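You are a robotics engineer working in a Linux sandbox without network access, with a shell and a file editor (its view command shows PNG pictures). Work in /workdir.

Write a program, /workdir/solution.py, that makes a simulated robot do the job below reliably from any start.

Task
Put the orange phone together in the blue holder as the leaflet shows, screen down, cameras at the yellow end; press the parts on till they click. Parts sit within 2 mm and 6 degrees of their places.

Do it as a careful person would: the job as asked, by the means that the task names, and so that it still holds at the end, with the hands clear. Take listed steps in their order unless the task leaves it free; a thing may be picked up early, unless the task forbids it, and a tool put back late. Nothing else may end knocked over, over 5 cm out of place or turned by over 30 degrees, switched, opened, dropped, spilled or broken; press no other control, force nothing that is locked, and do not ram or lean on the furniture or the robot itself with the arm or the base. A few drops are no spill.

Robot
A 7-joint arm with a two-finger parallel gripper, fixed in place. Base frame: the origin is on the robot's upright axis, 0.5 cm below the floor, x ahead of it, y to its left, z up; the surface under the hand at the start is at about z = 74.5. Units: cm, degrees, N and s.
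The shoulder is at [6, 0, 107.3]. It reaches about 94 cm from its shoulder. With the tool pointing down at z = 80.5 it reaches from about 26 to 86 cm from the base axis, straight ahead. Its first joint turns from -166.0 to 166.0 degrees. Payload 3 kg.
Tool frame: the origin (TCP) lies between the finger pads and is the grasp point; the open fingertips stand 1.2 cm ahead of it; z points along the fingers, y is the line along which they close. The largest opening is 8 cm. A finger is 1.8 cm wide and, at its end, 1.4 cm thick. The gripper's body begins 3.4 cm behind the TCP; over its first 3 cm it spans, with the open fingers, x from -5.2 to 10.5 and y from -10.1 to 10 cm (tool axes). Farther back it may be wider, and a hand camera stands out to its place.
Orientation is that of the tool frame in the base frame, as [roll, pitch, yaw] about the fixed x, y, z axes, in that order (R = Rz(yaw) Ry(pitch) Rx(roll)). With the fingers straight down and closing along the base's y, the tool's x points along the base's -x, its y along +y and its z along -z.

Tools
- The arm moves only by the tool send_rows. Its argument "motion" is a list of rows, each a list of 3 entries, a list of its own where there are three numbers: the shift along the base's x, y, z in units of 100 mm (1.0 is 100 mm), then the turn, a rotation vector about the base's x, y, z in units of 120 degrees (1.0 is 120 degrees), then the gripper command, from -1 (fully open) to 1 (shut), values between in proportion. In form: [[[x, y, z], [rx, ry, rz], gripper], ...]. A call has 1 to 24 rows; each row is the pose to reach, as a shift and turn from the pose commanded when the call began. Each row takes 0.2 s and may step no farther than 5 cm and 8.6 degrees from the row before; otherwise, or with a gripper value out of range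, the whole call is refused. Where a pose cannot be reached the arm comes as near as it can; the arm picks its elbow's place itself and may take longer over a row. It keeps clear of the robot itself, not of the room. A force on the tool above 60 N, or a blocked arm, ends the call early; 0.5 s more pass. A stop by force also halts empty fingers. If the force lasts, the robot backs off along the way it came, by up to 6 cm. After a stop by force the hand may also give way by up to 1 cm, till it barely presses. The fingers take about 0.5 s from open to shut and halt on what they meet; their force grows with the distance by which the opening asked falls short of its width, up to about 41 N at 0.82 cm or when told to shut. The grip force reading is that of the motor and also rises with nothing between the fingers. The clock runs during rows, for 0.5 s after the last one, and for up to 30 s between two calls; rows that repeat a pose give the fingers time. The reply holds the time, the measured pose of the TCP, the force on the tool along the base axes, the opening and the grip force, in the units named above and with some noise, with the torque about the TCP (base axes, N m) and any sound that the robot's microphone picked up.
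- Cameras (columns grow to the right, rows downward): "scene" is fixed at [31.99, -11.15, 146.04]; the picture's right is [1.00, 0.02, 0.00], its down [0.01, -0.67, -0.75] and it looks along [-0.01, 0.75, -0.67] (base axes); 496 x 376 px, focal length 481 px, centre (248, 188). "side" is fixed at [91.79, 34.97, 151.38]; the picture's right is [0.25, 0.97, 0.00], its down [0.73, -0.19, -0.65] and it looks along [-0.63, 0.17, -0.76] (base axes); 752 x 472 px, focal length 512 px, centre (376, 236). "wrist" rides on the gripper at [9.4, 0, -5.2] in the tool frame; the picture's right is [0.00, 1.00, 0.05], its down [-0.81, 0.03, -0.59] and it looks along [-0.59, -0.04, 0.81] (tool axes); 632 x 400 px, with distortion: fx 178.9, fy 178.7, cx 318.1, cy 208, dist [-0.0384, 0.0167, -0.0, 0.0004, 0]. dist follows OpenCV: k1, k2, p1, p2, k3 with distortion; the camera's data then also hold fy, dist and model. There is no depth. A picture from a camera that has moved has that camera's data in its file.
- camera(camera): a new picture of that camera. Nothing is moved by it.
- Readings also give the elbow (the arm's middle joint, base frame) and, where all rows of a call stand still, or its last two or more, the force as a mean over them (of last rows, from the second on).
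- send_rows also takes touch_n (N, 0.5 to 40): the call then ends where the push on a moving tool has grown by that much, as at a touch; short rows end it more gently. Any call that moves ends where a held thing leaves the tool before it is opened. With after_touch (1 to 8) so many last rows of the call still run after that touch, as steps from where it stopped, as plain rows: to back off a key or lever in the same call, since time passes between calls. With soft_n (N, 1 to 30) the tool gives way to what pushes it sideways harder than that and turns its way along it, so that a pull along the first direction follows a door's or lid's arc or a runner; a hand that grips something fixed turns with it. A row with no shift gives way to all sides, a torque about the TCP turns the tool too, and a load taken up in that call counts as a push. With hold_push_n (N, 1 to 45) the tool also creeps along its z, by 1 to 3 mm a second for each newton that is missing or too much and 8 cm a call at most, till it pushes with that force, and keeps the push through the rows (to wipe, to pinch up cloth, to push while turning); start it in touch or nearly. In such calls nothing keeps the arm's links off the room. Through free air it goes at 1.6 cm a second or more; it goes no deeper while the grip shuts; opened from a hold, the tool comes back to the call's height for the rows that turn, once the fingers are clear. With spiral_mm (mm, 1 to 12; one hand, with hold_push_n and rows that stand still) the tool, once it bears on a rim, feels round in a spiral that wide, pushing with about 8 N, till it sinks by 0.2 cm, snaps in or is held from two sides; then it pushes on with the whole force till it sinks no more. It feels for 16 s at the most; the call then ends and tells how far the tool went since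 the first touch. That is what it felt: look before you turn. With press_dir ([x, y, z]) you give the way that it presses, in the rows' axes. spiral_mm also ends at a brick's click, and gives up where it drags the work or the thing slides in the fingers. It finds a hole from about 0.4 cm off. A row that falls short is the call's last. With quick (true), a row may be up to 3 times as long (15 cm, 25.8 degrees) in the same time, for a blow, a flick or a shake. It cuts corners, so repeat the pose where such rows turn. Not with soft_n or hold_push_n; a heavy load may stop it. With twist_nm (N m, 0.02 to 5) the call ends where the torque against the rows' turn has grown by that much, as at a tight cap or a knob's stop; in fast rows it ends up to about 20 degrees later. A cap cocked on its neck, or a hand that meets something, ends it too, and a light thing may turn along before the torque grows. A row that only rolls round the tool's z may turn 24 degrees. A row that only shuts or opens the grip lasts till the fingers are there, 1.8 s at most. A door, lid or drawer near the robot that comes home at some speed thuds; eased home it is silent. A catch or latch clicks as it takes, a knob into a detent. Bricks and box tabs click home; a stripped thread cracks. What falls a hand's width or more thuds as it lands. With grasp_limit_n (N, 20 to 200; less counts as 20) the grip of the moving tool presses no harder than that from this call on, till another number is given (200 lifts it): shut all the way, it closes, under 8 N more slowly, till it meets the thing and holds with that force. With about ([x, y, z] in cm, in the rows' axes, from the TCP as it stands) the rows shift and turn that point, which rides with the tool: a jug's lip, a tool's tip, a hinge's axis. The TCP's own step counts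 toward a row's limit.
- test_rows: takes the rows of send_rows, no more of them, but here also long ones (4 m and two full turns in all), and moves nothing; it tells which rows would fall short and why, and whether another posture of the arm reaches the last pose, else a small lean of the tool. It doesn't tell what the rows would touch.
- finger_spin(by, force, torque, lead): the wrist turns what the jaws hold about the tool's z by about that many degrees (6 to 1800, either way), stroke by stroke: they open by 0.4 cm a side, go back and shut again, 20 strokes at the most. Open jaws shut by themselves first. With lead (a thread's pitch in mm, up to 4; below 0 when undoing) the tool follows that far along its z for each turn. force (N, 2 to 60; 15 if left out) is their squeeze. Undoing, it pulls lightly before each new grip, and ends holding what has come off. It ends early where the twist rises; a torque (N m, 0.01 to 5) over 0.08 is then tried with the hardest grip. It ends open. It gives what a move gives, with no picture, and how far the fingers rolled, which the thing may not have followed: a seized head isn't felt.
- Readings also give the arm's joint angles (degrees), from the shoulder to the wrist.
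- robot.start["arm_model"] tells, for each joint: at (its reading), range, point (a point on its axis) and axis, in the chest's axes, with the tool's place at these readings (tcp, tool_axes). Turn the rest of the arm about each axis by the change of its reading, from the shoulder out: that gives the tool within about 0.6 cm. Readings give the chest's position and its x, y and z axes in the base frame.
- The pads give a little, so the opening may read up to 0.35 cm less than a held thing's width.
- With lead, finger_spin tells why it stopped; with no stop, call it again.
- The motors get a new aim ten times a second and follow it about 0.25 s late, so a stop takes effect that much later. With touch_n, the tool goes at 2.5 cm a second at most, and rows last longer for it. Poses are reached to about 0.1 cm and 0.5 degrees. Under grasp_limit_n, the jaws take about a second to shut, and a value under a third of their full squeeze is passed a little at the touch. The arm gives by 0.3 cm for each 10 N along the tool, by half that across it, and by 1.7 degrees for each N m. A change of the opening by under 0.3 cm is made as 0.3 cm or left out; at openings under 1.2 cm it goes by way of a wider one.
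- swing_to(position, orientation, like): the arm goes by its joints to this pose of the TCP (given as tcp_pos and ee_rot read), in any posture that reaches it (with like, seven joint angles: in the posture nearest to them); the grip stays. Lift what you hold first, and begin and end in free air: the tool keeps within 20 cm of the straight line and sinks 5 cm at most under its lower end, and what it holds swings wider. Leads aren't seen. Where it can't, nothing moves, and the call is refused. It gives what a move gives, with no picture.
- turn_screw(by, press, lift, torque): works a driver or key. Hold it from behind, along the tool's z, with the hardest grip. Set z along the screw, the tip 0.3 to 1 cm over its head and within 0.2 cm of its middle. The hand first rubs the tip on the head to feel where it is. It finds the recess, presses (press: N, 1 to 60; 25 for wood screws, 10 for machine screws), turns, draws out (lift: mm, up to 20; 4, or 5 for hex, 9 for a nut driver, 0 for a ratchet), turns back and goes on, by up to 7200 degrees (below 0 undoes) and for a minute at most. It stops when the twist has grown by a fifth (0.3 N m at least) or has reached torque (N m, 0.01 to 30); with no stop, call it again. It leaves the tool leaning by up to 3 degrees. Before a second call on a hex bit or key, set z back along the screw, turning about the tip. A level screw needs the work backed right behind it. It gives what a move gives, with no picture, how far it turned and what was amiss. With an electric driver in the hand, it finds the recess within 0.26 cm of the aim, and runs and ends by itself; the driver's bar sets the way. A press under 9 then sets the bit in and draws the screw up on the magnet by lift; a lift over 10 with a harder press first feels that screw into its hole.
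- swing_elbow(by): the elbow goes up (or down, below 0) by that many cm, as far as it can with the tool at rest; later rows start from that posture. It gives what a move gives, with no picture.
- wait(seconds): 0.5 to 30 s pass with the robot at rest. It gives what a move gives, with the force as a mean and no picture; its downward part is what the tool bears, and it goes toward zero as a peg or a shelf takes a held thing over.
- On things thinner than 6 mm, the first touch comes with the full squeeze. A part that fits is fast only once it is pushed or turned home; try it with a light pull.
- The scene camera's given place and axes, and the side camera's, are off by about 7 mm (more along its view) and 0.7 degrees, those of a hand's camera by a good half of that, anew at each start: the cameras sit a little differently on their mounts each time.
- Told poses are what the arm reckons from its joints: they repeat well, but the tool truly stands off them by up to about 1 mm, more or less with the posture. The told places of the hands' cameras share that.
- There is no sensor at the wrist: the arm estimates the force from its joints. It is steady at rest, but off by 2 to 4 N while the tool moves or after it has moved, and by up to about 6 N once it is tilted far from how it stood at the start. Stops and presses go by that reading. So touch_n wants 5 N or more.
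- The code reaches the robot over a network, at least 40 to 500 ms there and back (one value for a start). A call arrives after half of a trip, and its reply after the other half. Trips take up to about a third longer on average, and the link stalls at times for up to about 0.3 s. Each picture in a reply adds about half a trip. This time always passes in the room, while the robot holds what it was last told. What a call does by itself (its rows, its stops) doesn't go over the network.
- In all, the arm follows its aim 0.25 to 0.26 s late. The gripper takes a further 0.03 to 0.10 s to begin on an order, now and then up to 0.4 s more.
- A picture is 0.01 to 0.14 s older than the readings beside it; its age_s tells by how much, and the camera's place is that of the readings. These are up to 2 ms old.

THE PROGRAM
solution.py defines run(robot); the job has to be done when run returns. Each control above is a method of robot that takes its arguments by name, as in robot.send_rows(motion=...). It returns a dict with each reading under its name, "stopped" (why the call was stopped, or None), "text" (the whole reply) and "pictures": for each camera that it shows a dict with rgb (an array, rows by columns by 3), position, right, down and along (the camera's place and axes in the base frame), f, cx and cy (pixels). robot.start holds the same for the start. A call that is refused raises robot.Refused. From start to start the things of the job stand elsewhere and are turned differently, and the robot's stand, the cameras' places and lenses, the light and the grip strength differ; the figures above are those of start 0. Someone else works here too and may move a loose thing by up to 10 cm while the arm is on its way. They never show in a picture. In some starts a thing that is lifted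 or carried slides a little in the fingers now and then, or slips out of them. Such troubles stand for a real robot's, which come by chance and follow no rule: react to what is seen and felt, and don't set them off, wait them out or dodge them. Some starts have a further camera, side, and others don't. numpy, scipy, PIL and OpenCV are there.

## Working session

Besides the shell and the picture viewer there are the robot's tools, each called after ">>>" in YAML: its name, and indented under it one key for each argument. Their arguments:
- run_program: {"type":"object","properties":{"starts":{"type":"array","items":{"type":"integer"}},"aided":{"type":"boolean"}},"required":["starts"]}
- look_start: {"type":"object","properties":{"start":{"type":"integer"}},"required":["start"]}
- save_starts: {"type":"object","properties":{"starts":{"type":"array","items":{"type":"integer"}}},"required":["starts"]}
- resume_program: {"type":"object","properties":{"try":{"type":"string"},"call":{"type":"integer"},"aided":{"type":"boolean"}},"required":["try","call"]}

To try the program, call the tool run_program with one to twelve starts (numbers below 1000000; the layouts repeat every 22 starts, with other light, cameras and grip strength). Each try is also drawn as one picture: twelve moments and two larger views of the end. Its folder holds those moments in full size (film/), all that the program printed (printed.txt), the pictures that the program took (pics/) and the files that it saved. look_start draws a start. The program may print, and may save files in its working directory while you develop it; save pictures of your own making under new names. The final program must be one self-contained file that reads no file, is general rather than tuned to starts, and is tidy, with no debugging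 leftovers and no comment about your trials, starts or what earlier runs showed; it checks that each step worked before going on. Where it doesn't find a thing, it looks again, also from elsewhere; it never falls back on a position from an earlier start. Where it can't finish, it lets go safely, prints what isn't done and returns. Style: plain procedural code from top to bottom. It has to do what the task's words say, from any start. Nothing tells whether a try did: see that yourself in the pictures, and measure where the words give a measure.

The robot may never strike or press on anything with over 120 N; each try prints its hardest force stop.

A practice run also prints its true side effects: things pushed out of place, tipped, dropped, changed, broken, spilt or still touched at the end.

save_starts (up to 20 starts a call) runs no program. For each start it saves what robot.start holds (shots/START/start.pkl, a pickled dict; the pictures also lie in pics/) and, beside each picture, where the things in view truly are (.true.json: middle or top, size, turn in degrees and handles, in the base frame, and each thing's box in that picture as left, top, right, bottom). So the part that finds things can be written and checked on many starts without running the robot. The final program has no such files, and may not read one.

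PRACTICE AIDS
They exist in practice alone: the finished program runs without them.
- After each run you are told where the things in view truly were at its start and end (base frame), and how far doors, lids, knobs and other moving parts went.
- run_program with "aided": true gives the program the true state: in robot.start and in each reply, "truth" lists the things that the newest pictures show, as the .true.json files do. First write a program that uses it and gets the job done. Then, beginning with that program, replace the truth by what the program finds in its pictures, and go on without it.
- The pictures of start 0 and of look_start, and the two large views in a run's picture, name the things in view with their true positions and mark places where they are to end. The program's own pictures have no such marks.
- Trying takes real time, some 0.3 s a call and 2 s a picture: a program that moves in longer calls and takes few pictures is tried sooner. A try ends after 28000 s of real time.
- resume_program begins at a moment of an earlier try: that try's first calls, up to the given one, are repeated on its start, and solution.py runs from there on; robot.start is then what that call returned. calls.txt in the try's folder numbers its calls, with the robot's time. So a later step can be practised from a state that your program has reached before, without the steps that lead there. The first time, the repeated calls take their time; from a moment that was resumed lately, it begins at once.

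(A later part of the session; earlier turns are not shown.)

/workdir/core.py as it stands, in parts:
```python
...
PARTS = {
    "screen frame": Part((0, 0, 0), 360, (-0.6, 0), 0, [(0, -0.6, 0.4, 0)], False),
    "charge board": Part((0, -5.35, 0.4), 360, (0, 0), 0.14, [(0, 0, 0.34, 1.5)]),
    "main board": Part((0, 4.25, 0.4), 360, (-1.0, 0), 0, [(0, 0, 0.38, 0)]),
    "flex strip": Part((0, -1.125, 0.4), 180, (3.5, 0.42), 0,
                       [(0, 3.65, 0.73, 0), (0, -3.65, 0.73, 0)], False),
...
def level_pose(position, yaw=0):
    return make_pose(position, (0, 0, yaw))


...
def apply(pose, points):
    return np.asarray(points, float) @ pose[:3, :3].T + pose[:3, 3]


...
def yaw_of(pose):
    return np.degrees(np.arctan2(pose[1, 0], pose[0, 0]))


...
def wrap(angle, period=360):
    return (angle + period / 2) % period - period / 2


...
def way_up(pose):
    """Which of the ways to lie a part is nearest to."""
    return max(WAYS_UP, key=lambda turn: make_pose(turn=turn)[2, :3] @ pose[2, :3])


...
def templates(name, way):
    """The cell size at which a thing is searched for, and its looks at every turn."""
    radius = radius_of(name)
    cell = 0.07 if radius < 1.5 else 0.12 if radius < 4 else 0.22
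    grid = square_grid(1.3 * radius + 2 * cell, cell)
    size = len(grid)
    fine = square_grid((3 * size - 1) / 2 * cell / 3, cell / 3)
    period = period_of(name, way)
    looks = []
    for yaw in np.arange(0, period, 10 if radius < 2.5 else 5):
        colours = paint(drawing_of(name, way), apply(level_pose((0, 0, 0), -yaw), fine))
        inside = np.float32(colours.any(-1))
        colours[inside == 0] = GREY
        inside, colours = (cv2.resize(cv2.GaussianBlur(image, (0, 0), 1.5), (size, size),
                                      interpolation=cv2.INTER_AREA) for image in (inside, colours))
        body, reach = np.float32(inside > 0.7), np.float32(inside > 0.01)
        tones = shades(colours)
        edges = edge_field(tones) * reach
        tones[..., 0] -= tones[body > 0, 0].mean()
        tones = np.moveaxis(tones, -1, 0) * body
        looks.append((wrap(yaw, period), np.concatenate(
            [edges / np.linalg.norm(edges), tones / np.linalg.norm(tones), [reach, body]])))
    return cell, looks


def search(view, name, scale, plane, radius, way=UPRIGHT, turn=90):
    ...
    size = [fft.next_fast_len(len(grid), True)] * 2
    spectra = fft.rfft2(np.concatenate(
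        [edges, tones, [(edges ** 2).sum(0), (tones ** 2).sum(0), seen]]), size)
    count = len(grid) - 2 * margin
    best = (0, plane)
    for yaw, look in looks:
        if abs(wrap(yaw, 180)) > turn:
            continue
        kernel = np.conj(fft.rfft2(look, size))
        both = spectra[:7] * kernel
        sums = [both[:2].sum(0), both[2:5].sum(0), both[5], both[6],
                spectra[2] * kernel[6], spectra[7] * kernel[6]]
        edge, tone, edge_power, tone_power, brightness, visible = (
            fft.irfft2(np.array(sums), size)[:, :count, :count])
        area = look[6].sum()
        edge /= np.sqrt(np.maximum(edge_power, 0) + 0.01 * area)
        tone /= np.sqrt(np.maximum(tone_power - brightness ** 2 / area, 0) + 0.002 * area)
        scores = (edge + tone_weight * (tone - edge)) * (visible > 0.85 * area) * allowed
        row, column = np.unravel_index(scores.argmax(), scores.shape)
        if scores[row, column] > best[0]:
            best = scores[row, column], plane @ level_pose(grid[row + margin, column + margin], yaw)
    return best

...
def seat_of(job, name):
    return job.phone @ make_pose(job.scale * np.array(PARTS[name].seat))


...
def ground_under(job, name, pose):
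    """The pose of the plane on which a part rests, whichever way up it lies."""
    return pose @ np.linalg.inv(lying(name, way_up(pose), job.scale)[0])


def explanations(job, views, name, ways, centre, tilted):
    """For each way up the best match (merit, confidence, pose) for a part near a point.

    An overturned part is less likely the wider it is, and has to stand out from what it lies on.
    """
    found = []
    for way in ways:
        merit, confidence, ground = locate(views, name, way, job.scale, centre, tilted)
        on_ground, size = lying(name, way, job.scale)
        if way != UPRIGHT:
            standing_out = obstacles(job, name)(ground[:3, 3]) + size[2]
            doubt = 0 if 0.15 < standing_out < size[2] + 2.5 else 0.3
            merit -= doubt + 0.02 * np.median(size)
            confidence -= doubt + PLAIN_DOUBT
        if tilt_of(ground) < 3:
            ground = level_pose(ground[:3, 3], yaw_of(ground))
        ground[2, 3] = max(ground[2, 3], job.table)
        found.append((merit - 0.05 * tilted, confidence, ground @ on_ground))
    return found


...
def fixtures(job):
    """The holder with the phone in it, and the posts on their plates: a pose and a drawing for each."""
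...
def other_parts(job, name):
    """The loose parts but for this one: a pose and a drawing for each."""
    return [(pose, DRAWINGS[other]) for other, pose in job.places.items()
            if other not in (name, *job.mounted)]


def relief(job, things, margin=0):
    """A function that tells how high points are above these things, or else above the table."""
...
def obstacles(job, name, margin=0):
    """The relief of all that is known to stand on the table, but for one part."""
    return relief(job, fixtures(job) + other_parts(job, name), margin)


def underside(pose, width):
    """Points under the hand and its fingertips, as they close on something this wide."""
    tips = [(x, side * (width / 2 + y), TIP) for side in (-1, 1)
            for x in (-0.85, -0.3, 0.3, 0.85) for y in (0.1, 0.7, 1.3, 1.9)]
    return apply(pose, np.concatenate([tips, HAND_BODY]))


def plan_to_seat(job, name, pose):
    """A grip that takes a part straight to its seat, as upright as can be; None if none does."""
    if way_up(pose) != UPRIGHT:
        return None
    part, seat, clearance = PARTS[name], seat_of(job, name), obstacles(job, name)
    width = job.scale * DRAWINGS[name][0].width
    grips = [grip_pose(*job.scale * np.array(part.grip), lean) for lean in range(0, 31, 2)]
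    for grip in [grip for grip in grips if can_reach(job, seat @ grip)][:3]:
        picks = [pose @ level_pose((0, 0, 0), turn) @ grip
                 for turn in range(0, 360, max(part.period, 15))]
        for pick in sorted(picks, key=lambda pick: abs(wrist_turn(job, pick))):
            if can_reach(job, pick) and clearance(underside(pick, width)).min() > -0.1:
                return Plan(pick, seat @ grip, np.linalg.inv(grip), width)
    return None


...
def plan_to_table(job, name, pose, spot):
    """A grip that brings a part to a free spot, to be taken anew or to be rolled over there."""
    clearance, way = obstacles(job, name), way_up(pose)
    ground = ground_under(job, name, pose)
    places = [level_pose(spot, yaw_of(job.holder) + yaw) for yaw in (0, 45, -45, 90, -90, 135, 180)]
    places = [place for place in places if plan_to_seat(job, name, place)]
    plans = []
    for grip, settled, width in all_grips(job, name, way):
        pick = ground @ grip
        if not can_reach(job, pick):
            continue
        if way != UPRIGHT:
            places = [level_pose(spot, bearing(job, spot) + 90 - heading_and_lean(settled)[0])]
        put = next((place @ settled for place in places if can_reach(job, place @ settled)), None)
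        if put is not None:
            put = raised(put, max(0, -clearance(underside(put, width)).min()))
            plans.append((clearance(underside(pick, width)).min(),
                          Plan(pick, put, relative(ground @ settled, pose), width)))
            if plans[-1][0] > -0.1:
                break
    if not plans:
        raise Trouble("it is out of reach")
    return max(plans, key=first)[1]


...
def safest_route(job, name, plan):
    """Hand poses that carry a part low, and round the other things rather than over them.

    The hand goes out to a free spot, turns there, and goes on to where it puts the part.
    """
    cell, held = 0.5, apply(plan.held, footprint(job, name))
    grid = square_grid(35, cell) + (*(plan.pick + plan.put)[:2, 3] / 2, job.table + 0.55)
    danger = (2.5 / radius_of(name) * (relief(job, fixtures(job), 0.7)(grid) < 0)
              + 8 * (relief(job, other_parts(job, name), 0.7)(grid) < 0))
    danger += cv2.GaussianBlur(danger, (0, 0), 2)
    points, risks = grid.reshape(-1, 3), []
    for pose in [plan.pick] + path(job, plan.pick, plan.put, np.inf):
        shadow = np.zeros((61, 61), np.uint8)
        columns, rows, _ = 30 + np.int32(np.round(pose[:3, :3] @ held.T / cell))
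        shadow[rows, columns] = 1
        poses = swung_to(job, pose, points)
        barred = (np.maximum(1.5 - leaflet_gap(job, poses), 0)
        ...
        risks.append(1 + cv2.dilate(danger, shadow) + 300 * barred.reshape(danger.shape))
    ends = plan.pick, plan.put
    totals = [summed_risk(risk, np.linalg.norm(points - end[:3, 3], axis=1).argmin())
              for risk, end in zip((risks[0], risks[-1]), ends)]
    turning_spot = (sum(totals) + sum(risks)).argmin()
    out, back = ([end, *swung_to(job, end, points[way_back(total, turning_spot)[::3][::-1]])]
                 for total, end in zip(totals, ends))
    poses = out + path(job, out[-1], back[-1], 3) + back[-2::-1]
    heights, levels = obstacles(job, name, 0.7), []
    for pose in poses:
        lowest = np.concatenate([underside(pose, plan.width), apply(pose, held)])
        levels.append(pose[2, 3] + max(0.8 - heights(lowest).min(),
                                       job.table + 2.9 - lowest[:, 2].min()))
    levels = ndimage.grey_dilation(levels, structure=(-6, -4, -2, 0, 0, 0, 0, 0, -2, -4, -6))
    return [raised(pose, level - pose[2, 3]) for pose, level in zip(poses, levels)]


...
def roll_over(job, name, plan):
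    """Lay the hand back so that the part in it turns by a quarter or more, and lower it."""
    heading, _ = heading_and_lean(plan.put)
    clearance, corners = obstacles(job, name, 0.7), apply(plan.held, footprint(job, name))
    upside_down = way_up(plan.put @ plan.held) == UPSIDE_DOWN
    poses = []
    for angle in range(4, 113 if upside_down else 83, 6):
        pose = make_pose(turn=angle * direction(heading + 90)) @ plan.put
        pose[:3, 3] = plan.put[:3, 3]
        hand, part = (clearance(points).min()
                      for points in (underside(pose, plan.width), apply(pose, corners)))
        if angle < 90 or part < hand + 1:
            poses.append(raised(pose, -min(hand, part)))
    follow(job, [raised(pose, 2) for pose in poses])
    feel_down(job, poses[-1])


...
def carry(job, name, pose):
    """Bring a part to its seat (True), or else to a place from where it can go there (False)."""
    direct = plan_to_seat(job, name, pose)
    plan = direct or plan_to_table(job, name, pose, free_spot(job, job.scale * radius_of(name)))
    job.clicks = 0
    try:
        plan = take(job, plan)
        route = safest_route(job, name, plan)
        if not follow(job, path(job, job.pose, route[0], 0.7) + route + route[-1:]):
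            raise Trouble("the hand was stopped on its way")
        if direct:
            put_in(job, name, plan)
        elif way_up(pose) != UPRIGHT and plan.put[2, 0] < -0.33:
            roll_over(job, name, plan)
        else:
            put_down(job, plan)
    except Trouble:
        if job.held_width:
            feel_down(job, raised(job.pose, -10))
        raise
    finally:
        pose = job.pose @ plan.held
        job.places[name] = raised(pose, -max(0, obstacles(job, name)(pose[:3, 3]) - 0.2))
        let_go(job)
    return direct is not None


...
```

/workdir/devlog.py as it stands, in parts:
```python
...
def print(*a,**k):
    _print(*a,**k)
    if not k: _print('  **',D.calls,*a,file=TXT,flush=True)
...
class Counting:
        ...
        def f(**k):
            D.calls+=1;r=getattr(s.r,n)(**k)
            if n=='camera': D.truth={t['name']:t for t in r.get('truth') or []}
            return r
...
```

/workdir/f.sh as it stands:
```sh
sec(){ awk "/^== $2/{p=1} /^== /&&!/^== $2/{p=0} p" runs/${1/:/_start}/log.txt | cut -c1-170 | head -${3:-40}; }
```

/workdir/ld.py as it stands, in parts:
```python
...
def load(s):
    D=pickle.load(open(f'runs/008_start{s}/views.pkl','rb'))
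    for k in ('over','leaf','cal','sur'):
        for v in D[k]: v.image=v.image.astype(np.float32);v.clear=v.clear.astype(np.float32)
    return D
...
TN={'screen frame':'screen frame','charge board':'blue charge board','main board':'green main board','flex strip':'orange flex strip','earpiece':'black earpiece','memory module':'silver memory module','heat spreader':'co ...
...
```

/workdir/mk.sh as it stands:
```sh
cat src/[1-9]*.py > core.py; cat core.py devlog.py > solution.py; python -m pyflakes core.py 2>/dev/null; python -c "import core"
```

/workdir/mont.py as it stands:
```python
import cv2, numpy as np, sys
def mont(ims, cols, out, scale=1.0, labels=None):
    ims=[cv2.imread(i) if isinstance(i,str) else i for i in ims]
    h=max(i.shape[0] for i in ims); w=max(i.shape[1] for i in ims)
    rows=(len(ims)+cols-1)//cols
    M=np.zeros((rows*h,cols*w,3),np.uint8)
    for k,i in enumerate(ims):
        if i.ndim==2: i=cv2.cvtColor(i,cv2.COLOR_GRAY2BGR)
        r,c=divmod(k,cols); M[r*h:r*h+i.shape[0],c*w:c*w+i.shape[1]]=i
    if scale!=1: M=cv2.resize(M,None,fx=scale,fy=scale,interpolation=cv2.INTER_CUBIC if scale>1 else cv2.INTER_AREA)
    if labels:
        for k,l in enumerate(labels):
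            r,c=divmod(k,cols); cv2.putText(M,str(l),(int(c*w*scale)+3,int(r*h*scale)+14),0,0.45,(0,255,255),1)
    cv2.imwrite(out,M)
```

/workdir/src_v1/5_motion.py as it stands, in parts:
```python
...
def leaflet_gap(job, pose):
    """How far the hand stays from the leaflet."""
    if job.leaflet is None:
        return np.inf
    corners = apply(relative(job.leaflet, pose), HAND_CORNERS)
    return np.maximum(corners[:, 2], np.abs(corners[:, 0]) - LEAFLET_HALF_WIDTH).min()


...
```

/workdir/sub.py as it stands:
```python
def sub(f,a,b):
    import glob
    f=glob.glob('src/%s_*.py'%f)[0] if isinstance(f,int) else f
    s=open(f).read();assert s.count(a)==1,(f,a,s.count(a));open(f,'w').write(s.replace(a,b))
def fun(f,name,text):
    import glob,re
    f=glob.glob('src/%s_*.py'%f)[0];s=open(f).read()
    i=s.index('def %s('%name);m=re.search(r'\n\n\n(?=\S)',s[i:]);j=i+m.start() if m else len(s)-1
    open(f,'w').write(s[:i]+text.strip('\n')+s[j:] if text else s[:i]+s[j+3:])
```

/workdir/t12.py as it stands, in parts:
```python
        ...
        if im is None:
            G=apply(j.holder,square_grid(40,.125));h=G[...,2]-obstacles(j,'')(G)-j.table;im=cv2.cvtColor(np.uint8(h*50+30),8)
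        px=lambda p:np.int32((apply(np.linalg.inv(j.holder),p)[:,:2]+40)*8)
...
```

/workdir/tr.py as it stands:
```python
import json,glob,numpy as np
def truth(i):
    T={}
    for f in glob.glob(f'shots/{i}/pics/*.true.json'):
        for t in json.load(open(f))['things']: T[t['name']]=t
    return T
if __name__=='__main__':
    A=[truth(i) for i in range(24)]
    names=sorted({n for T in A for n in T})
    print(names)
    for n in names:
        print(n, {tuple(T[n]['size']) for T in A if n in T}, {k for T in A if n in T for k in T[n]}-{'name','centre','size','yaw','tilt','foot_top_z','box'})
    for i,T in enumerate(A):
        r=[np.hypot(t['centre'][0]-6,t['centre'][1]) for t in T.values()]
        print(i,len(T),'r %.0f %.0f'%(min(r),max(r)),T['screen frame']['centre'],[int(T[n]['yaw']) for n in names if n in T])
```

```bash
cd /workdir && . ./f.sh; for s in 29 36; do cat runs/030_start$s/printed.txt; tail -5 runs/030_start$s/log.txt | cut -c1-200; tail -3 runs/030_start$s/calls.txt | cut -c1-300; ls runs/030_start$s; done; sec 030:36 heat; sec 030:43 small; sec 030:43 lens; sec 030:30 chargi
```

```text
  loc 35  U0.92/0.71 D0.41/0.31 y0.38/0.23 U~0.66/0.73 D~0.37/0.32 (36.20 59.13 77.36) -41.4 tilt 0 miss 0.4 -1.8 -0.6 0.0  T[36.3, 59.2] -41/0 z[77.3, 78.1]
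== earpiece call 226 t 381.4
  phone 36 -0.1 -0.4 0.01 share 0.62
  loc 37  U1.63/0.92 D0.33/0.23 x0.55/0.45 y0.59/0.49 (60.27 38.94 76.21) -94.9 tilt 0   T[60.2, 38.9] 85/0 z[76.2, 76.6]
  take 239 off -0.3 -0.6 -0.1 open 1.48/1.61 lean 0 wrist -41
237 398.7 s send_rows
238 399.9 s send_rows
239 400.1 s camera
calls.txt
film
film.png
log.txt
pics
printed.txt
solution.py
heat spreader: it did not click
  push 522  9/1:0.7 16/1:-0.6 -0/-0:0.4 | xy -0.2 -0.0
== charging coil call 523 t 753.7
  phone 64 0.1 -0.3 -0.05 share 0.46
  loc 65  U1.66/0.93 D0.41/0.36 (63.46 14.46 74.97) -21.5 tilt 0   T[63.4, 14.4] 158/0 z[75.0, 75.4]
  take 537 off 0.3 0.1 -0.2 open 5.18/5.28 lean 0 wrist 54
535 768.3 s send_rows
536 769.5 s send_rows
537 769.6 s camera
calls.txt
film
film.png
log.txt
pics
printed.txt
solution.py
== heat spreader call 300 t 463.1
  phone 42 0.1 0.4 0.12 share 0.70
  loc 43  U0.97/0.82 x0.69/0.59 y0.68/0.58 (56.53 59.94 75.00) -9.4 tilt 0   T[56.5, 59.9] -9/0 z[75.0, 75.3]
  take 313 off -0.1 -0.0 0.1 open 2.15/2.28 lean 0 wrist 31
  hand 44  | 1.00 y-0.8 r-0.8 | 0.76 y-0.4 r0.8 (62.19 44.17 77.45) -55.1  T[62.1, 44.1] -55/1 z[77.4, 77.8]
  letgo 319 0.3 -0.0 3.3 [-0.3, 0.2, 1.1]
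   gf [(2.84, 0.1), (2.84, 0.0)]
  touch 323 1.3 lean 0
  push 332  8/-0:0.8 16/1:0.6 24/-1:0.4 32/-0:0.6 39/-2:0.5 42/-1:0.5 44/2:0.5 48/-1:0.4 1/-0:1.1 | xy 0.1 -0.4
  ** 333 heat spreader: it did not click
  phone 45 -0.0 0.0 0.08 share 0.68
  loc 46  U0.92/0.77 x0.56/0.47 y0.63/0.53 (62.22 44.17 76.29) -47.1 tilt 0 miss 0.1 0.5 0.7 7.6  T[62.1, 44.1] -47/0 z[76.3, 76.6]
  nudge 341
  touch 344 1.1 lean 0
  wiggle (0.2,) -0.4
  touch 349 1.2 lean 0
    ! 353 ['heard: snap'] (62.20 44.16 77.74) -144.8
  push 354  9/1:0.9 17/2:0.7 25/0:0.4 31/2:0.1 1/1:0.5 | xy 0.1 -0.7
== small camera call 380 t 551.6
  phone 51 0.3 0.2 -0.08 share 0.58
  loc 52  U1.24/0.77 D0.29/0.19 x0.25/0.21 y0.25/0.21 (66.81 18.61 76.08) 31.3 tilt 0   T[66.7, 18.6] -60/0 z[76.0, 76.7]
  take 396 off -0.4 -0.9 0.3 open 1.02/1.14 lean 0 wrist 14
  letgo 397 118.6 -8.9 -1.4 [-1.1, -1.8, -2.4]
   gf [(0.4, 0.1), (0.4, 0.1)]
  ** 399 small camera: it is not in the fingers
  phone 53 0.1 0.4 -0.05 share 0.49
  loc 54  U1.30/0.81 D0.73/0.63 x0.37/0.28 y0.37/0.28 (68.03 38.26 74.37) -42.7 tilt 0   T[68.0, 38.2] -43/0 z[74.3, 75.0]
  loc 55  U1.23/0.80 D0.83/0.73 x0.46/0.37 y0.46/0.37 (68.01 38.23 74.45) -42.7 tilt 0   T[68.0, 38.2] -43/0 z[74.3, 75.0]
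  take 415 off 0.2 -0.1 4.1 open 2.15/1.14 lean 0 wrist 16
  letgo 415 140.7 -23.5 -24.6 [0.1, -0.8, 0.3]
   gf [(2.84, 0.1), (2.84, 0.0)]
  ** 417 small camera: the fingers met something beside it
  phone 56 -0.2 -0.2 0.01 share 0.61
  loc 57  U1.25/0.83 D0.83/0.73 x0.46/0.36 y0.46/0.36 (68.03 38.25 74.39) -42.3 tilt 0   T[68.0, 38.2] -43/0 z[74.3, 75.0]
  take 429 off -0.3 0.1 4.8 open 2.13/1.14 lean 0 wrist 16
  letgo 429 140.4 -23.3 -24.5 [-0.2, -1.1, -0.8]
   gf [(2.83, 0.1), (2.83, 0.1)]
  ** 431 small camera: the fingers met something beside it
  phone 58 0.4 -0.2 0.09 share 0.56
  loc 59  U1.21/0.78 D0.83/0.73 x0.41/0.31 y0.41/0.31 (68.04 38.26 74.38) -42.5 tilt 0   T[68.0, 38.2] -43/0 z[74.3, 75.0]
  take 444 off -0.0 0.6 0.1 open 1.02/1.14 lean 0 wrist 16
  hand 60  | 0.66 y-0.5 r0.0 | 0.59 y-0.5 r-0.6 (62.12 51.21 78.63) -56.0  T[62.1, 51.1] -56/0 z[78.6, 79.2]
  letgo 454 -0.0 -0.3 4.4 [0.2, 0.5, -2.6]
   gf [(1.52, 0.2), (1.52, 0.1)]
    ! 459 ['heard: snap'] (62.36 50.85 79.16) -146.0
  touch 459 0.1 lean 0
  push 469  7/-0:-0.1 15/-2:-0.3 21/-1:-0.4 28/-1:-0.8 34/-0:-1.0 41/-1:-1.1 44/-0:-1.1 46/0:-1.1 49/0:-1.2 1/-1:0.0 | xy 0.3 -0.1
== lens cover call 694 t 957.5
  phone 81 -0.5 0.2 -0.11 share 0.53
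  loc 82  U1.34/0.78 D0.38/0.30 x0.46/0.38 y0.39/0.31 (61.17 15.61 76.01) -44.1 tilt 0   T[61.1, 15.5] -44/0 z[76.0, 76.5]
  take 707 off 0.1 -0.1 0.3 open 3.50/3.62 lean 0 wrist 30
  hand 83  | 0.67 y0.4 r1.3 | 0.61 y0.4 r0.8 (61.59 52.00 78.99) -56.5  T[61.5, 51.9] -57/0 z[79.0, 79.4]
  letgo 718 -0.4 0.2 -0.3 [-0.3, -1.0, 1.1]
   gf [(4.41, 0.5), (4.4, 0.0)]
  touch 722 0.7 lean 0
  push 731  8/-2:0.5 14/0:0.4 20/-0:0.3 28/-0:0.2 36/-0:0.2 42/1:0.1 44/3:0.1 48/-0:0.1 1/-1:0.6 | xy -0.6 -0.9
  ** 732 lens cover: it did not click
  phone 84 0.5 -0.1 0.10 share 0.37
  loc 85  U1.34/0.77 D0.71/0.63 x0.36/0.28 y0.66/0.58 (61.57 51.89 78.13) -59.6 tilt 0 miss 0.1 -0.2 0.9 -3.4  T[61.6, 51.9] -60/0 z[78.1, 78.5]
  nudge 740
  touch 743 0.7 lean 0
  wiggle (0.2,) -0.2
  touch 748 0.6 lean 0
    ! 749 ['heard: snap'] (61.68 51.92 79.70) -146.5
    ! 750 ['heard: pop'] (61.67 51.92 79.68) -146.5
  push 750  6/3:0.1 -1/-0:-0.1 | xy 0.5 0.9
    ! 751 ['heard: snap'] (61.65 51.92 80.61) -146.5
cpu 128.984313407
== charging coil call 662 t 1015.7
  phone 109 -0.8 0.7 0.03 share 0.45
  loc 110  U1.54/0.85 D0.49/0.45 (17.25 71.22 76.15) -83.2 tilt 0   T[17.4, 71.2] -83/0 z[76.2, 76.6]
  take 675 off 0.3 0.2 0.0 open 5.10/5.22 lean 0 wrist -74
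  hand 111  | 0.88 y0.6 r0.0 | 0.86 y-0.3 r-0.6 (38.47 57.82 78.66) -46.6  T[38.6, 57.7] -47/1 z[78.7, 79.2]
  letgo 681 -0.4 0.7 0.6 [-1.3, -1.8, 6.6]
   gf [(6.29, 0.1), (6.29, 0.1)]
  touch 686 1.9 lean 0
    ! 688 ['heard: snap'] (38.48 57.80 79.15) -136.8
  push 689  9/-1:1.3 16/-2:0.2 1/-2:1.1 | xy 0.7 -0.2
```

```bash
cd /workdir && cat > t15.py <<'EOF'
from ld import *
import time,sys,faulthandler,resource,glob,core
faulthandler.enable()
rng=np.random.default_rng(int(sys.argv[1]));t0=time.time();k=0
SS=[pickle.load(open(f,'rb')) for f in glob.glob('runs/030_*/states.pkl')]
while time.time()-t0<200:
    S=SS[rng.integers(len(SS))];n=list(PARTS)[rng.integers(16)]
    j=SimpleNamespace(**pickle.loads(S[n][1]))
    if n not in j.places: continue
    P=level_pose(j.places[n][:3,3]+rng.normal(0,.3,3)*(1,1,0),yaw_of(j.places[n])+rng.normal(0,20))
    p=plan_to_seat(j,n,P)
    if not p: continue
    faulthandler.dump_traceback_later(15,exit=True)
    pickle.dump((j,n,p),open('/tmp/last%s.pkl'%sys.argv[1],'wb'))
    r=safest_route(j,n,p);k+=1
print(k,resource.getrusage(0).ru_maxrss/1e3)
EOF
OMP_NUM_THREADS=1 python t15.py 1 & OMP_NUM_THREADS=1 python t15.py 2; wait; ls -la --time-style=full-iso runs/030_start29 runs/030_start36 | grep -E "log|calls"; python -c "import cv2,numpy,scipy;print(cv2.__version__,numpy.__version__,scipy.__version__)"
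```

```text
821 270.664
822 271.824
-rw-r--r--  1 agent agent    4899 1970-01-01 00:00:00.000000000 +0000 calls.txt
-rw-r--r--  1 agent agent    3726 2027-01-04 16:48:58.357350673 +0000 log.txt
-rw-r--r--  1 agent agent   11279 1970-01-01 00:00:00.000000000 +0000 calls.txt
-rw-r--r--  1 agent agent    8936 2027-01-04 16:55:20.137368924 +0000 log.txt
4.12.0 2.3.5 1.16.1
```

```bash
free -m; cat /sys/fs/cgroup/memory.max /sys/fs/cgroup/memory.events /sys/fs/cgroup/memory.peak 2>/dev/null; dmesg 2>/dev/null | tail -8; cat /sys/fs/cgroup/memory/memory.limit_in_bytes /sys/fs/cgroup/memory/memory.oom_control 2>/dev/null; df -h /workdir /tmp | cat; ps aux --sort=-rss | head -5
```

```text
               total        used        free      shared  buff/cache   available
Mem:            3984         332        3356          13         526        3651
Swap:              0           0           0
9223372036854771712
oom_kill_disable 0
under_oom 0
oom_kill 0
Filesystem      Size  Used Avail Use% Mounted on
/dev/vda        252G  5.4G   76G   7% /
/dev/vda        252G  5.4G   76G   7% /
USER       PID %CPU %MEM    VSZ   RSS TTY      STAT START   TIME COMMAND
root         1  0.3  0.3  65532 13412 ?        S<Ll 12:07   1:11 /process_api --firecracker-init --addr 0.0.0.0:2024 --max-ws-buffer-size 32768 --block-local-connections --log-vsock-port 5002 --control-vsock-port 5001 --listen-vsock-port 2024 --tcp-readiness-only --auth-required
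agent    21373  0.0  0.1   7112  4224 ?        R    17:11   0:00 ps aux --sort=-rss
agent      450  0.0  0.0   6180  3644 ?        Ss   12:07   0:00 bash /dev/fd/3
```

```bash
cd /workdir && cat > p.py <<'EOF'
from sub import *
sub(4,'''        looks.append((wrap(yaw, period), np.concatenate(
            [edges / np.linalg.norm(edges), tones / np.linalg.norm(tones), [reach, body]])))
''','''        layers = [*edges / np.linalg.norm(edges), *tones / np.linalg.norm(tones), reach, body]
        looks.append((wrap(yaw, period), np.float16(layers)))
''')
sub(4,'''        kernel = np.conj(fft.rfft2(look, size))
''','''        kernel = np.conj(fft.rfft2(np.float32(look), size))
''')
sub(4,"area = look[6].sum()","area = np.count_nonzero(look[6])")
fun(7,'relief','''
def height_above(job, things, points, margin=0):
    """How high points are above these things, or else above the table."""
    heights = points[..., 2] - job.table
    for pose, patches in things:
        x, y, z = np.moveaxis(apply(np.linalg.inv(pose), points) / job.scale, -1, 0)
        for patch in patches:
            over = ((np.abs(x - patch.x) < patch.width / 2 + margin)
                    & (np.abs(y - patch.y) < patch.length / 2 + margin))
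            heights = np.where(over, np.minimum(heights, job.scale * (z - patch.z)), heights)
    return heights
''')
fun(7,'obstacles','''
def clearance(job, name, points, margin=0):
    """How far a set of points stays above all that is known to be on the table, but one part."""
    return height_above(job, fixtures(job) + other_parts(job, name), points, margin).min(-1)
''')
s=open('src/7_work.py').read()
for a,b in [
("obstacles(job, name)(ground[:3, 3]) + size[2]","clearance(job, name, ground[None, :3, 3]) + size[2]"),
("part, seat, clearance = PARTS[name], seat_of(job, name), obstacles(job, name)","part, seat = PARTS[name], seat_of(job, name)"),
("clearance(underside(pick, width)).min()","clearance(job, name, underside(pick, width))"),
("clearance(underside(put, width)).min()","clearance(job, name, underside(put, width))"),
("""    clearance, way = obstacles(job, name), way_up(pose)
    ground = ground_under(job, name, pose)
""","""    way, ground = way_up(pose), ground_under(job, name, pose)
"""),
("relief(job, fixtures(job), 0.7)(grid)","height_above(job, fixtures(job), grid, 0.7)"),
("relief(job, other_parts(job, name), 0.7)(grid)","height_above(job, other_parts(job, name), grid, 0.7)"),
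("""    heights, levels = obstacles(job, name, 0.7), []
    for pose in poses:
        lowest = np.concatenate([underside(pose, plan.width), apply(pose, held)])
        levels.append(pose[2, 3] + max(0.8 - heights(lowest).min(),
                                       job.table + 2.9 - lowest[:, 2].min()))
""","""    levels = []
    for pose in poses:
        lowest = np.concatenate([underside(pose, plan.width), apply(pose, held)])
        levels.append(pose[2, 3] + max(0.8 - clearance(job, name, lowest, 0.7),
                                       job.table + 2.9 - lowest[:, 2].min()))
"""),
("clearance, corners = obstacles(job, name, 0.7), apply(","corners = apply("),
("(clearance(points).min()","(clearance(job, name, points, 0.7)"),
("obstacles(job, name)(pose[:3, 3])","clearance(job, name, pose[None, :3, 3])"),
]:
    assert a in s,a
    s=s.replace(a,b)
open('src/7_work.py','w').write(s)
EOF
python p.py; sh mk.sh; grep -n "obstacles\|relief" core.py; python /tmp/m.py; sed -i 's/<200/<10/' t15.py; python t15.py 1; sed -i "s/obstacles(j,'')(G)/height_above(j,fixtures(j)+other_parts(j,''),G)/" t12.py
cat > an.py <<'EOF'
# summary of clicks, pops, touch heights and trouble per batch
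import sys,glob,re
for d in sorted(sum([glob.glob('runs/%s_*'%a) for a in sys.argv[1:]],[])):
    t=open(d+'/log.txt').read();o=[]
    for sec in t.split('\n== ')[1:]:
        n=sec.split(' call')[0];n=n[:2]+n.split()[-1][:2]
        h=''.join(x[0] for l in re.findall(r"heard: ([^']*)",sec) for x in re.findall(r'\w+',l))
        to=re.findall(r'touch \d+ (\S+)',sec)
        o.append('%s:%s%s%s'%(n,'/'.join(to),h if h!='s' else '','W'*sec.count('wiggle')))
    print(d[5:],' '.join(o))
EOF
python an.py 030
```

```text
92
103.913684 205
50 125.328
030_start27 scfr:0.5 chbo:0.4 mabo:-0.4 flst:-0.2/-0.5 eaea:0.4 memo:0.7 hesp:0.7 laca:1.1 smca:1.1 lolo:0.1 vimo:1.0 baba:0.6spW chco:-0.5ss bash:0.9 fire:-0.3 leco:0.9
030_start29 scfr:0.5 chbo:1.3 mabo:0.9 flst:-0.4/-0.5 eaea:
030_start30 scfr:0.5 chbo:0.9 mabo:0.7 flst:-0.7/-0.5 eaea:1.0 memo:0.6 hesp:-0.1 laca:1.2 smca:0.9 lolo:0.0 vimo:-0.3 baba:0.6spW chco:1.9 bash:0.6 fire:1.2 leco:-0.6sps
030_start33 scfr:0.6 chbo:0.1 mabo:-0.3 flst:-0.1/-0.0 eaea:1.3 memo:1.2 hesp:1.2 laca:1.4 smca:1.2 lolo:1.2 vimo:-0.0 baba:0.7 chco:1.0 bash:0.9WWW fire:-0.2 leco:1.1
030_start36 scfr:0.5 chbo:1.3 mabo:1.0 flst:-0.4/-0.2 eaea:1.2 memo:1.1 hesp:1.3/1.1/1.2W laca:1.2 smca:1.1 lolo:1.3 vimo:0.9 baba:0.9 chco:
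030_start38 scfr:0.3 chbo:1.1 mabo:0.6 flst:-0.2/-0.4 eaea:-0.2 memo:1.0 hesp:1.0 laca:-0.0 smca:-0.1 lolo:1.0 vimo:0.9 baba:0.5 chco:-0.3 bash:0.7 fire:-0.1 leco:0.5
030_start39 scfr:0.4 chbo:-0.1 mabo:0.7 flst:-0.5/-0.6 eaea:1.0 memo:0.7 hesp:-0.2 laca:0.9 smca:0.9 lolo:0.9 vimo:0.8 baba:0.8 chco:-0.0 bash:0.8 fire:-0.6 leco:0.5
030_start40 scfr:0.3 chbo:1.2 mabo:0.5 flst:-0.5/-0.4 eaea:1.1 memo:0.8 hesp:0.8 laca:0.9 smca:-0.3 lolo:0.9 vimo:-0.3 baba:0.7 chco:0.5 bash:-0.8 fire:0.7 leco:0.5
030_start43 scfr:0.5 chbo:1.3 mabo:0.7 flst:-0.5/-0.4 eaea:1.1 memo:1.0 hesp:1.1 laca:0.1 smca:0.1 lolo:1.1 vimo:-0.1 baba:0.7 chco:0.8 bash:0.8 fire:0.9 leco:0.7/0.7/0.6spsW
030_start45 scfr:0.3 chbo:1.2 mabo:0.9 flst:-0.4/-0.6W eaea:1.0 memo:0.7 hesp:-0.2 laca:0.9 smca:1.1 lolo:-0.4 vimo:-0.3 baba:0.6 chco:0.6/0.7W bash:0.9WWW fire:0.8 leco:0.7
```

```bash
cd /workdir && . ./f.sh; sec 030:27 batt; sec 030:27 chargi;  sec 030:30 batt; sec 030:30 back | tail -4; sec 030:30 lens; grep -h -o "heard: [^']*" runs/02[1-9]*/log.txt runs/030*/log.txt | sort | uniq -c; grep -l pop runs/*/log.txt
```

```text
== battery call 476 t 670.1
  phone 57 0.1 0.4 0.11 share 0.61
  loc 58  U1.54/0.77 D0.45/0.43 (73.72 19.13 74.55) -73.5 tilt 0   T[73.6, 19.1] -73/0 z[74.7, 75.2]
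  take 489 off -0.6 0.2 0.0 open 4.93/5.04 lean 0 wrist 1
  hand 59  | 0.70 y0.4 r-1.1 | 0.76 y0.5 r-2.0 (66.59 0.66 77.22) -100.7  T[66.4, 0.7] -101/0 z[77.4, 77.9]
  wiggle (0.15,) -1.2
  letgo 503 0.4 -0.1 1.4 [0.5, -1.0, 0.4]
   gf [(6.01, 0.0), (6.01, 0.0)]
  touch 507 0.6 lean 0
    ! 508 ['heard: snap'] (66.51 0.62 77.51) 169.3
    ! 509 ['heard: pop'] (66.50 0.62 77.58) 169.3
  push 509  10/-2:-0.1 3/1:0.6 | xy -0.0 0.1
== charging coil call 510 t 714.6
  phone 60 -0.4 -0.0 -0.08 share 0.47
  loc 61  U1.60/0.88 D0.54/0.50 (65.00 20.40 74.64) 81.1 tilt 0   T[65.0, 20.5] 81/0 z[74.7, 75.1]
  take 524 off -0.2 0.8 -0.4 open 5.27/5.39 lean 0 wrist -28
  hand 62  | 0.97 y0.3 r-0.3 | 0.95 y0.6 r-0.1 (66.59 0.68 77.17) -100.4  T[66.6, 0.7] 79/1 z[77.2, 77.7]
  letgo 535 0.0 0.2 0.7 [0.9, -0.7, 3.4]
   gf [(6.48, 0.1), (6.48, 0.0)]
    ! 539 ['heard: snap, snap'] (66.49 0.69 77.60) 169.6
  touch 539 -0.5 lean 0
  push 547  8/1:-0.8 18/1:-1.0 27/0:-1.0 36/-1:-1.1 44/-2:-1.2 47/0:-1.2 50/1:-1.3 1/1:-0.0 | xy -0.1 -0.2
== battery call 629 t 959.4
  phone 106 0.0 0.5 0.07 share 0.49
  loc 107  U1.50/0.77 D0.46/0.44 (25.47 74.17 76.11) 86.5 tilt 0   T[25.8, 74.1] 87/0 z[76.2, 76.7]
  take 642 off 1.1 0.1 -0.0 open 4.75/4.88 lean 0 wrist 101
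  hand 108  | 0.76 y0.2 r-1.0 | 0.81 y0.5 r-0.2 (38.42 57.69 78.62) -47.0  T[38.5, 57.5] -47/1 z[78.7, 79.3]
  wiggle (0.15,) -0.5
  letgo 654 -0.4 0.3 2.0 [1.4, 3.5, -1.1]
   gf [(5.83, 0.1), (5.83, 0.1)]
  touch 658 0.6 lean 0
    ! 660 ['heard: snap'] (38.43 57.79 79.01) -137.0
    ! 661 ['heard: pop'] (38.45 57.77 79.06) -136.9
  push 661  9/-0:0.3 17/2:0.1 2/0:0.6 | xy -0.4 0.1
   gf [(6.75, 0.1), (6.75, 0.2)]
  touch 749 0.6 lean 0
    ! 751 ['heard: snap'] (39.20 58.49 79.33) -137.0
  push 752  9/0:0.3 17/0:-0.4 2/-0:0.0 | xy 0.4 0.0
== lens cover call 798 t 1228.3
  phone 124 -0.2 0.2 -0.09 share 0.39
  loc 125  U1.24/0.72 D0.53/0.45 x0.35/0.27 y0.37/0.29 U~1.19/0.71 D~0.55/0.52 (54.04 31.56 76.32) -30.7 tilt 0   T[54.1, 31.4] -31/0 z[76.4, 76.8]
  take 811 off -0.1 0.1 0.2 open 3.16/3.29 lean 0 wrist 26
  hand 126  | 0.58 y1.0 r0.9 | 0.51 y1.0 r0.9 (42.22 62.66 78.95) -47.2  T[42.4, 62.6] -47/0 z[79.0, 79.4]
    ! 821 ['heard: snap'] (42.25 62.64 79.29) -137.0
  letgo 821 -0.4 0.1 -1.0 [0.0, -1.6, 3.7]
    ! 822 ['heard: pop'] (42.28 62.59 79.28) -137.0
   gf [(4.05, 0.0), (4.05, 0.0)]
    ! 825 ['heard: snap'] (42.36 62.60 79.61) -137.0
  touch 825 -0.6 lean 0
  push 834  10/-1:-0.9 17/2:-0.8 24/2:-0.9 31/2:-1.0 39/1:-1.0 44/0:-1.1 47/0:-1.1 50/1:-1.1 2/-0:-0.5 | xy 0.5 0.0
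cpu 177.953197332
      6 heard: pop
    337 heard: snap
      1 heard: snap, snap
runs/021_start19/log.txt
runs/025_start13/log.txt
runs/030_start27/log.txt
runs/030_start30/log.txt
runs/030_start43/log.txt
```

```bash
cd /workdir && for r in 021_start19 025_start13; do grep -B7 -A14 pop runs/$r/log.txt | grep -v "gf\|phone" | cut -c1-150; echo; done; grep -n "pop" runs/030_start30/calls.txt; python sl.py 030:30 109,112 030:27 60 030:33 '^p chargi' 030:40 '^p chargi' 030:39 '^p chargi'
```

```text
  loc 76 0.82 (41.12 63.83 75.39) 158.0 tilt 1.1   T[41.1, 64.0] 158/0 z[75.4, 76.5]
  take 678 off -0.0 0.2 0.3 open 5.50/5.44 lean 0 wrist 187
  hand 77  | 0.98 y-2.4 r-0.3 | 0.86 y-2.8 r-0.6 (61.78 35.19 78.67) -74.9  T[61.7, 35.3] -76/1 z[78.6, 79.8]
  letgo 693 -0.1 0.8 0.4 [-1.5, -1.7, 4.4]
  touch 699 0.9 lean 0
    ! 701 ['heard: snap'] (61.74 35.27 78.69) -165.1
  push 702  11/-2:0.3 19/-1:-0.2 4/-2:0.1 | xy -0.3 -0.1
    ! 703 ['heard: pop'] (61.82 35.32 80.15) -165.1
== fingerprint reader call 703 t 899.3
  loc 79 0.95 (54.76 -5.06 75.72) -4.7 tilt 0.1   T[54.8, -5.0] -72/0 z[75.6, 76.0]
  take 716 off 0.0 0.3 -0.1 open 1.12/1.27 lean 0 wrist 1
  hand 80  | 0.85 y0.4 r-0.1 | 0.40 y1.4 r-0.4 (64.09 35.90 78.76) -75.5  T[64.1, 36.0] -53/2 z[78.7, 79.2]
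  letgo 730 0.4 0.4 1.8 [-0.1, -0.8, 4.2]
  touch 735 2.1 lean 0
    ! 737 ['heard: snap'] (64.06 35.86 79.03) -165.2
  push 738  12/-2:1.1 19/-2:0.5 2/-1:0.8 | xy 0.1 -0.8
== lens cover call 739 t 942.5
  loc 82 0.89 (52.95 0.05 75.71) 114.9 tilt 0.2   T[53.0, 0.1] 115/0 z[75.6, 76.0]
  take 752 off -0.3 -0.6 0.1 open 3.10/3.17 lean 0 wrist 25
  hand 83  | 0.89 y0.1 r1.4 | 0.94 y0.1 r0.9 (66.41 37.50 78.72) -75.0  T[66.4, 37.6] 105/0 z[78.7, 79.1]

  loc 72 0.79 (11.40 76.18 74.97) -13.6 tilt 0.2   T[11.4, 76.1] -13/0 z[75.1, 76.2]
  take 639 off 0.2 -0.0 -0.4 open 6.08/6.16 lean 0 wrist -10
  hand 73  | 0.97 y-0.5 r0.0 | 0.77 y-0.8 r-0.2 (42.22 62.86 78.02) -49.8  T[42.2, 62.8] -49/0 z[78.1, 79.3]
  letgo 649 -0.3 0.5 -0.7 [-1.7, -1.5, 3.3]
  touch 654 0.8 lean 0
    ! 656 ['heard: snap'] (42.19 62.85 78.60) -139.7
    ! 657 ['heard: pop'] (42.18 62.86 78.69) -139.6
  push 657  8/-1:0.4 15/-0:-0.4 2/-1:0.5 | xy 0.3 -0.1
== fingerprint reader call 658 t 915.3
  loc 75 0.95 (66.44 39.27 75.32) -2.9 tilt 0.0   T[66.4, 39.2] 126/0 z[75.2, 75.7]
  take 673 off 0.5 0.4 0.1 open 1.29/1.44 lean 0 wrist -6
  hand 76  | 0.91 y-0.1 r-0.9 | 0.86 y0.4 r-1.0 (44.13 64.54 78.20) -49.6  T[44.1, 64.5] 139/1 z[78.1, 78.6]
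    ! 679 ['heard: snap'] (44.16 64.63 78.73) -139.8
  letgo 679 0.0 0.3 0.9 [-2.4, -0.6, -0.1]
  touch 683 0.7 lean 0
    ! 686 ['heard: snap'] (44.14 64.50 78.84) -139.3
  push 687  8/1:0.2 15/1:-0.1 21/0:-1.0 1/0:-0.6 | xy 0.9 -0.1
== lens cover call 688 t 954.3
```

View /workdir/v/a.png

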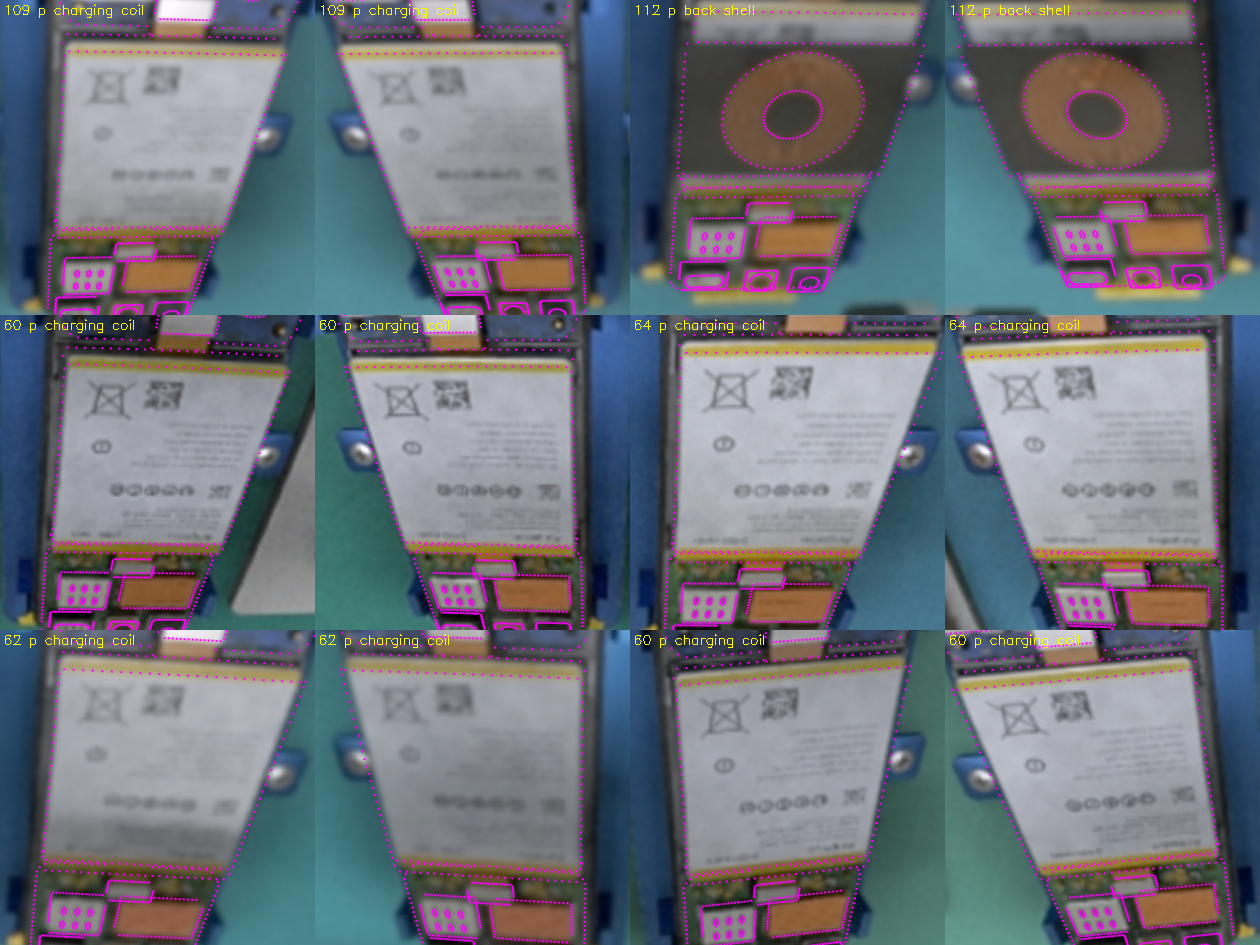

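```bash
cd /workdir && cat > fin.py <<'EOF'
# true misses of the mounted parts (last truth that shows each)
from sl import *
for d in sorted(sum([glob.glob('runs/%s_*'%a) for a in sys.argv[1:]],[])):
    try: L=pickle.load(open(d+'/log.pkl','rb'))
    except Exception: continue
    o=[]
    for n in list(PARTS)[1:]:
        l=[l for l in L if n in l['mounted'] and TN[n] in l['truth'] and 'screen frame' in l['truth']]
        if not l: continue
        l=l[-1];t=l['truth'][TN[n]];f=l['truth']['screen frame']
        o.append('%3.0f'%wrap(t['yaw']-f['yaw'],PARTS[n].period))
    print(d[5:].ljust(12),*o)
print(' '*12,*[n[:3] for n in list(PARTS)[1:]],t)
EOF
python fin.py 021 023 025 030; . ./f.sh; sec 030:40 large
```

```text
021_start10 
021_start15 
021_start19    0   0   0   0  -1   0   0   0   0   0   0  -1   0   0
021_start2     0   0   0   0   1  -1  -1  -1   0   0   0   0   0   0
021_start3    -1   0  -1   0   0   0   0   0
021_start4     0   0   0   0  -1   0   1   0  -1   0   0   0   0   0
021_start6  
021_start9  
023_start0     0
023_start10    0   0   0   1   0   0   0   0  -1   0   0   0   0   0
023_start11    0
023_start12    0   0   0   0   0   0  -2  -1   1   0  -1  -1   0   0
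023_start13    0
023_start15    0   0   0   1   0   0   0   0   1   0
023_start20    0   0   0   0   0   0   0   0   0   0   0   1   0   0
023_start6     0   0   0   0   0   0   1   1   0   0   0   0   0   0
023_start8     1
023_start9     0
025_start0     0   0   0  -1   0   0   1   0   0   0   0   0   0   0
025_start11   -1   0   0  -1   0   0   1   0   0   0
025_start13    0   0   0  -1   0   1   0   0   1   0   1   1   1   0
025_start15    0   0   0   1   0   0   1   0   0   0   0   0   0   0
025_start21 
025_start3     0   0  -1  -1  -1   0   0   0   0   0   0  -1   0   0
025_start8     0   0   0  -1   0   0  -1   0   0   0   0   0
025_start9     0   0   0  -1   1   0   0  -2   0   0   0   0   0   0
030_start27    0   0   0   0   0   0   0   2   1   0   0   0   0   0
030_start30    0   0   0   0   0   0   1   0   0   0   0   0   0   0
030_start33    0   0   0   0   1   1   0  -1   0   0   1   1   1   0
030_start38    0   0   0   0   0   1   3   0   1   0   0  -1   0   0
030_start39    0   0   0   0   1   0  -2  -1   1   0   0   0   0   0
030_start40    1   0   0   1   0   1  -7   1   0   0   0   1   0   0
030_start43    0   0   0   0  -1  -1   0   0   0   0  -1   0   0   0
030_start45    0   0   1   0   0   0   1   1   0   0   0   0   0   0
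             cha mai fle ear mem hea lar sma lou vib bat cha bac fin len {'name': 'round fingerprint reader', 'centre': [67.8, 21.9, 77.0], 'size': [1.4, 1.4, 0.4], 'yaw': -122.0, 'tilt': 0, 'foot_top_z': [76.8, 77.2]}
== large camera call 354 t 527.3
  phone 47 0.0 0.0 0.09 share 0.60
  loc 48  U1.06/0.73 D0.33/0.24 x0.38/0.21 y0.38/0.21 U~1.10/0.78 D~0.35/0.30 (45.54 44.80 75.30) -30.6 tilt 8   T[45.5, 44.8] 150/0 z[75.4, 76.0]
  take 369 off -0.2 0.1 0.4 open 1.21/1.34 lean 8 wrist 11
  hand 49  | 0.75 y-0.7 r0.2 | 0.59 y-1.2 r0.3 (28.32 70.12 78.12) -32.6  T[28.3, 70.1] 148/9 z[78.0, 78.9]
  letgo 378 -0.2 0.3 0.2 [-0.1, -1.2, 6.5]
   gf [(1.81, 0.2), (1.81, 0.1)]
  touch 382 0.9 lean 0
    ! 383 ['heard: snap'] (28.34 70.18 78.66) -122.6
  push 384  8/1:0.1 1/1:0.2 | xy -0.2 0.2
```

```bash
cd /workdir && cat > fin.py <<'EOF'
# true misses of the mounted parts (last truth that shows each)
from sl import *
A={n:[] for n in PARTS}
for d in sorted(sum([glob.glob('runs/%s_*'%a) for a in sys.argv[1:]],[])):
    try: L=pickle.load(open(d+'/log.pkl','rb'))
    except Exception: continue
    for n in list(PARTS)[1:]:
        l=[l for l in L if n in l['mounted'] and TN[n] in l['truth'] and 'screen frame' in l['truth']]
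        if not l: continue
        l=l[-1];t=l['truth'][TN[n]];f=l['truth']['screen frame']
        m=(np.subtract(t['centre'],f['centre'])@l['phone'][:3,:3]-l['scale']*np.array(PARTS[n].seat))[:2]*10
        z=10*(t['foot_top_z'][0]-f['foot_top_z'][0]-l['scale']*PARTS[n].seat[2])
        e=[*m,z,wrap(t['yaw']-f['yaw'],PARTS[n].period),t['tilt']];A[n].append(e)
        if np.hypot(*m)>1.6 or abs(e[3])>3 or e[4]>2 or z>1.2: print(d[5:],n,np.round(e,1))
for n,a in A.items():
    if a: print(n.ljust(18),len(a),np.mean(a,0).round(1),np.std(a,0).round(1))
EOF
python fin.py 021 023 025 030
```

```text
021_start19 fingerprint reader [1.  0.1 1.9 0.  0. ]
021_start2 earpiece [0.4 1.8 0.4 0.  0. ]
021_start2 large camera [-0.5  1.6  0.4 -1.   0. ]
021_start2 small camera [-0.3  1.6  0.4 -1.   0. ]
021_start4 earpiece [-0.   2.   0.1  0.   0. ]
021_start4 memory module [ 0.6  1.8  0.1 -1.   0. ]
021_start4 large camera [0.1 1.6 0.1 1.  0. ]
021_start4 small camera [-0.3  1.8  0.1  0.   0. ]
023_start20 fingerprint reader [-0.2 -1.8  0.8  0.   0. ]
030_start40 large camera [ 0.8 -0.8  0.4 -7.   0. ]
charge board       29 [ 0.  -0.2 -0.3  0.   0.1] [0.4 0.6 0.4 0.4 0.5]
main board         24 [ 0.   0.1 -0.3  0.   0. ] [0.4 0.5 0.4 0.  0. ]
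flex strip         24 [-0.   0.1 -0.3 -0.   0. ] [0.5 0.4 0.4 0.4 0. ]
earpiece           24 [-0.1  0.   0.2 -0.1  0. ] [0.4 0.7 0.3 0.6 0. ]
memory module      24 [-0.  -0.   0.2  0.   0. ] [0.4 0.6 0.3 0.6 0. ]
heat spreader      24 [0.1 0.1 0.2 0.1 0. ] [0.4 0.6 0.3 0.5 0. ]
large camera       24 [ 0.2 -0.   0.2 -0.1  0. ] [0.4 0.7 0.3 1.8 0. ]
small camera       24 [-0.  -0.   0.2 -0.   0. ] [0.4 0.8 0.3 0.8 0. ]
loudspeaker        23 [-0.1  0.1  0.2  0.2  0. ] [0.4 0.6 0.3 0.6 0. ]
vibration motor    23 [0.  0.1 0.2 0.  0. ] [0.5 0.5 0.3 0.  0. ]
battery            21 [ 0.  -0.1 -0.3  0.   0. ] [0.4 0.4 0.4 0.4 0. ]
charging coil      21 [-0.  -0.1 -0.2  0.   0. ] [0.4 0.4 0.5 0.6 0. ]
back shell         20 [-0.  -0.  -0.3  0.1  0. ] [0.  0.  0.4 0.3 0. ]
fingerprint reader 20 [-0.  -0.8  0.   0.   0. ] [0.5 0.5 0.6 0.  0. ]
```

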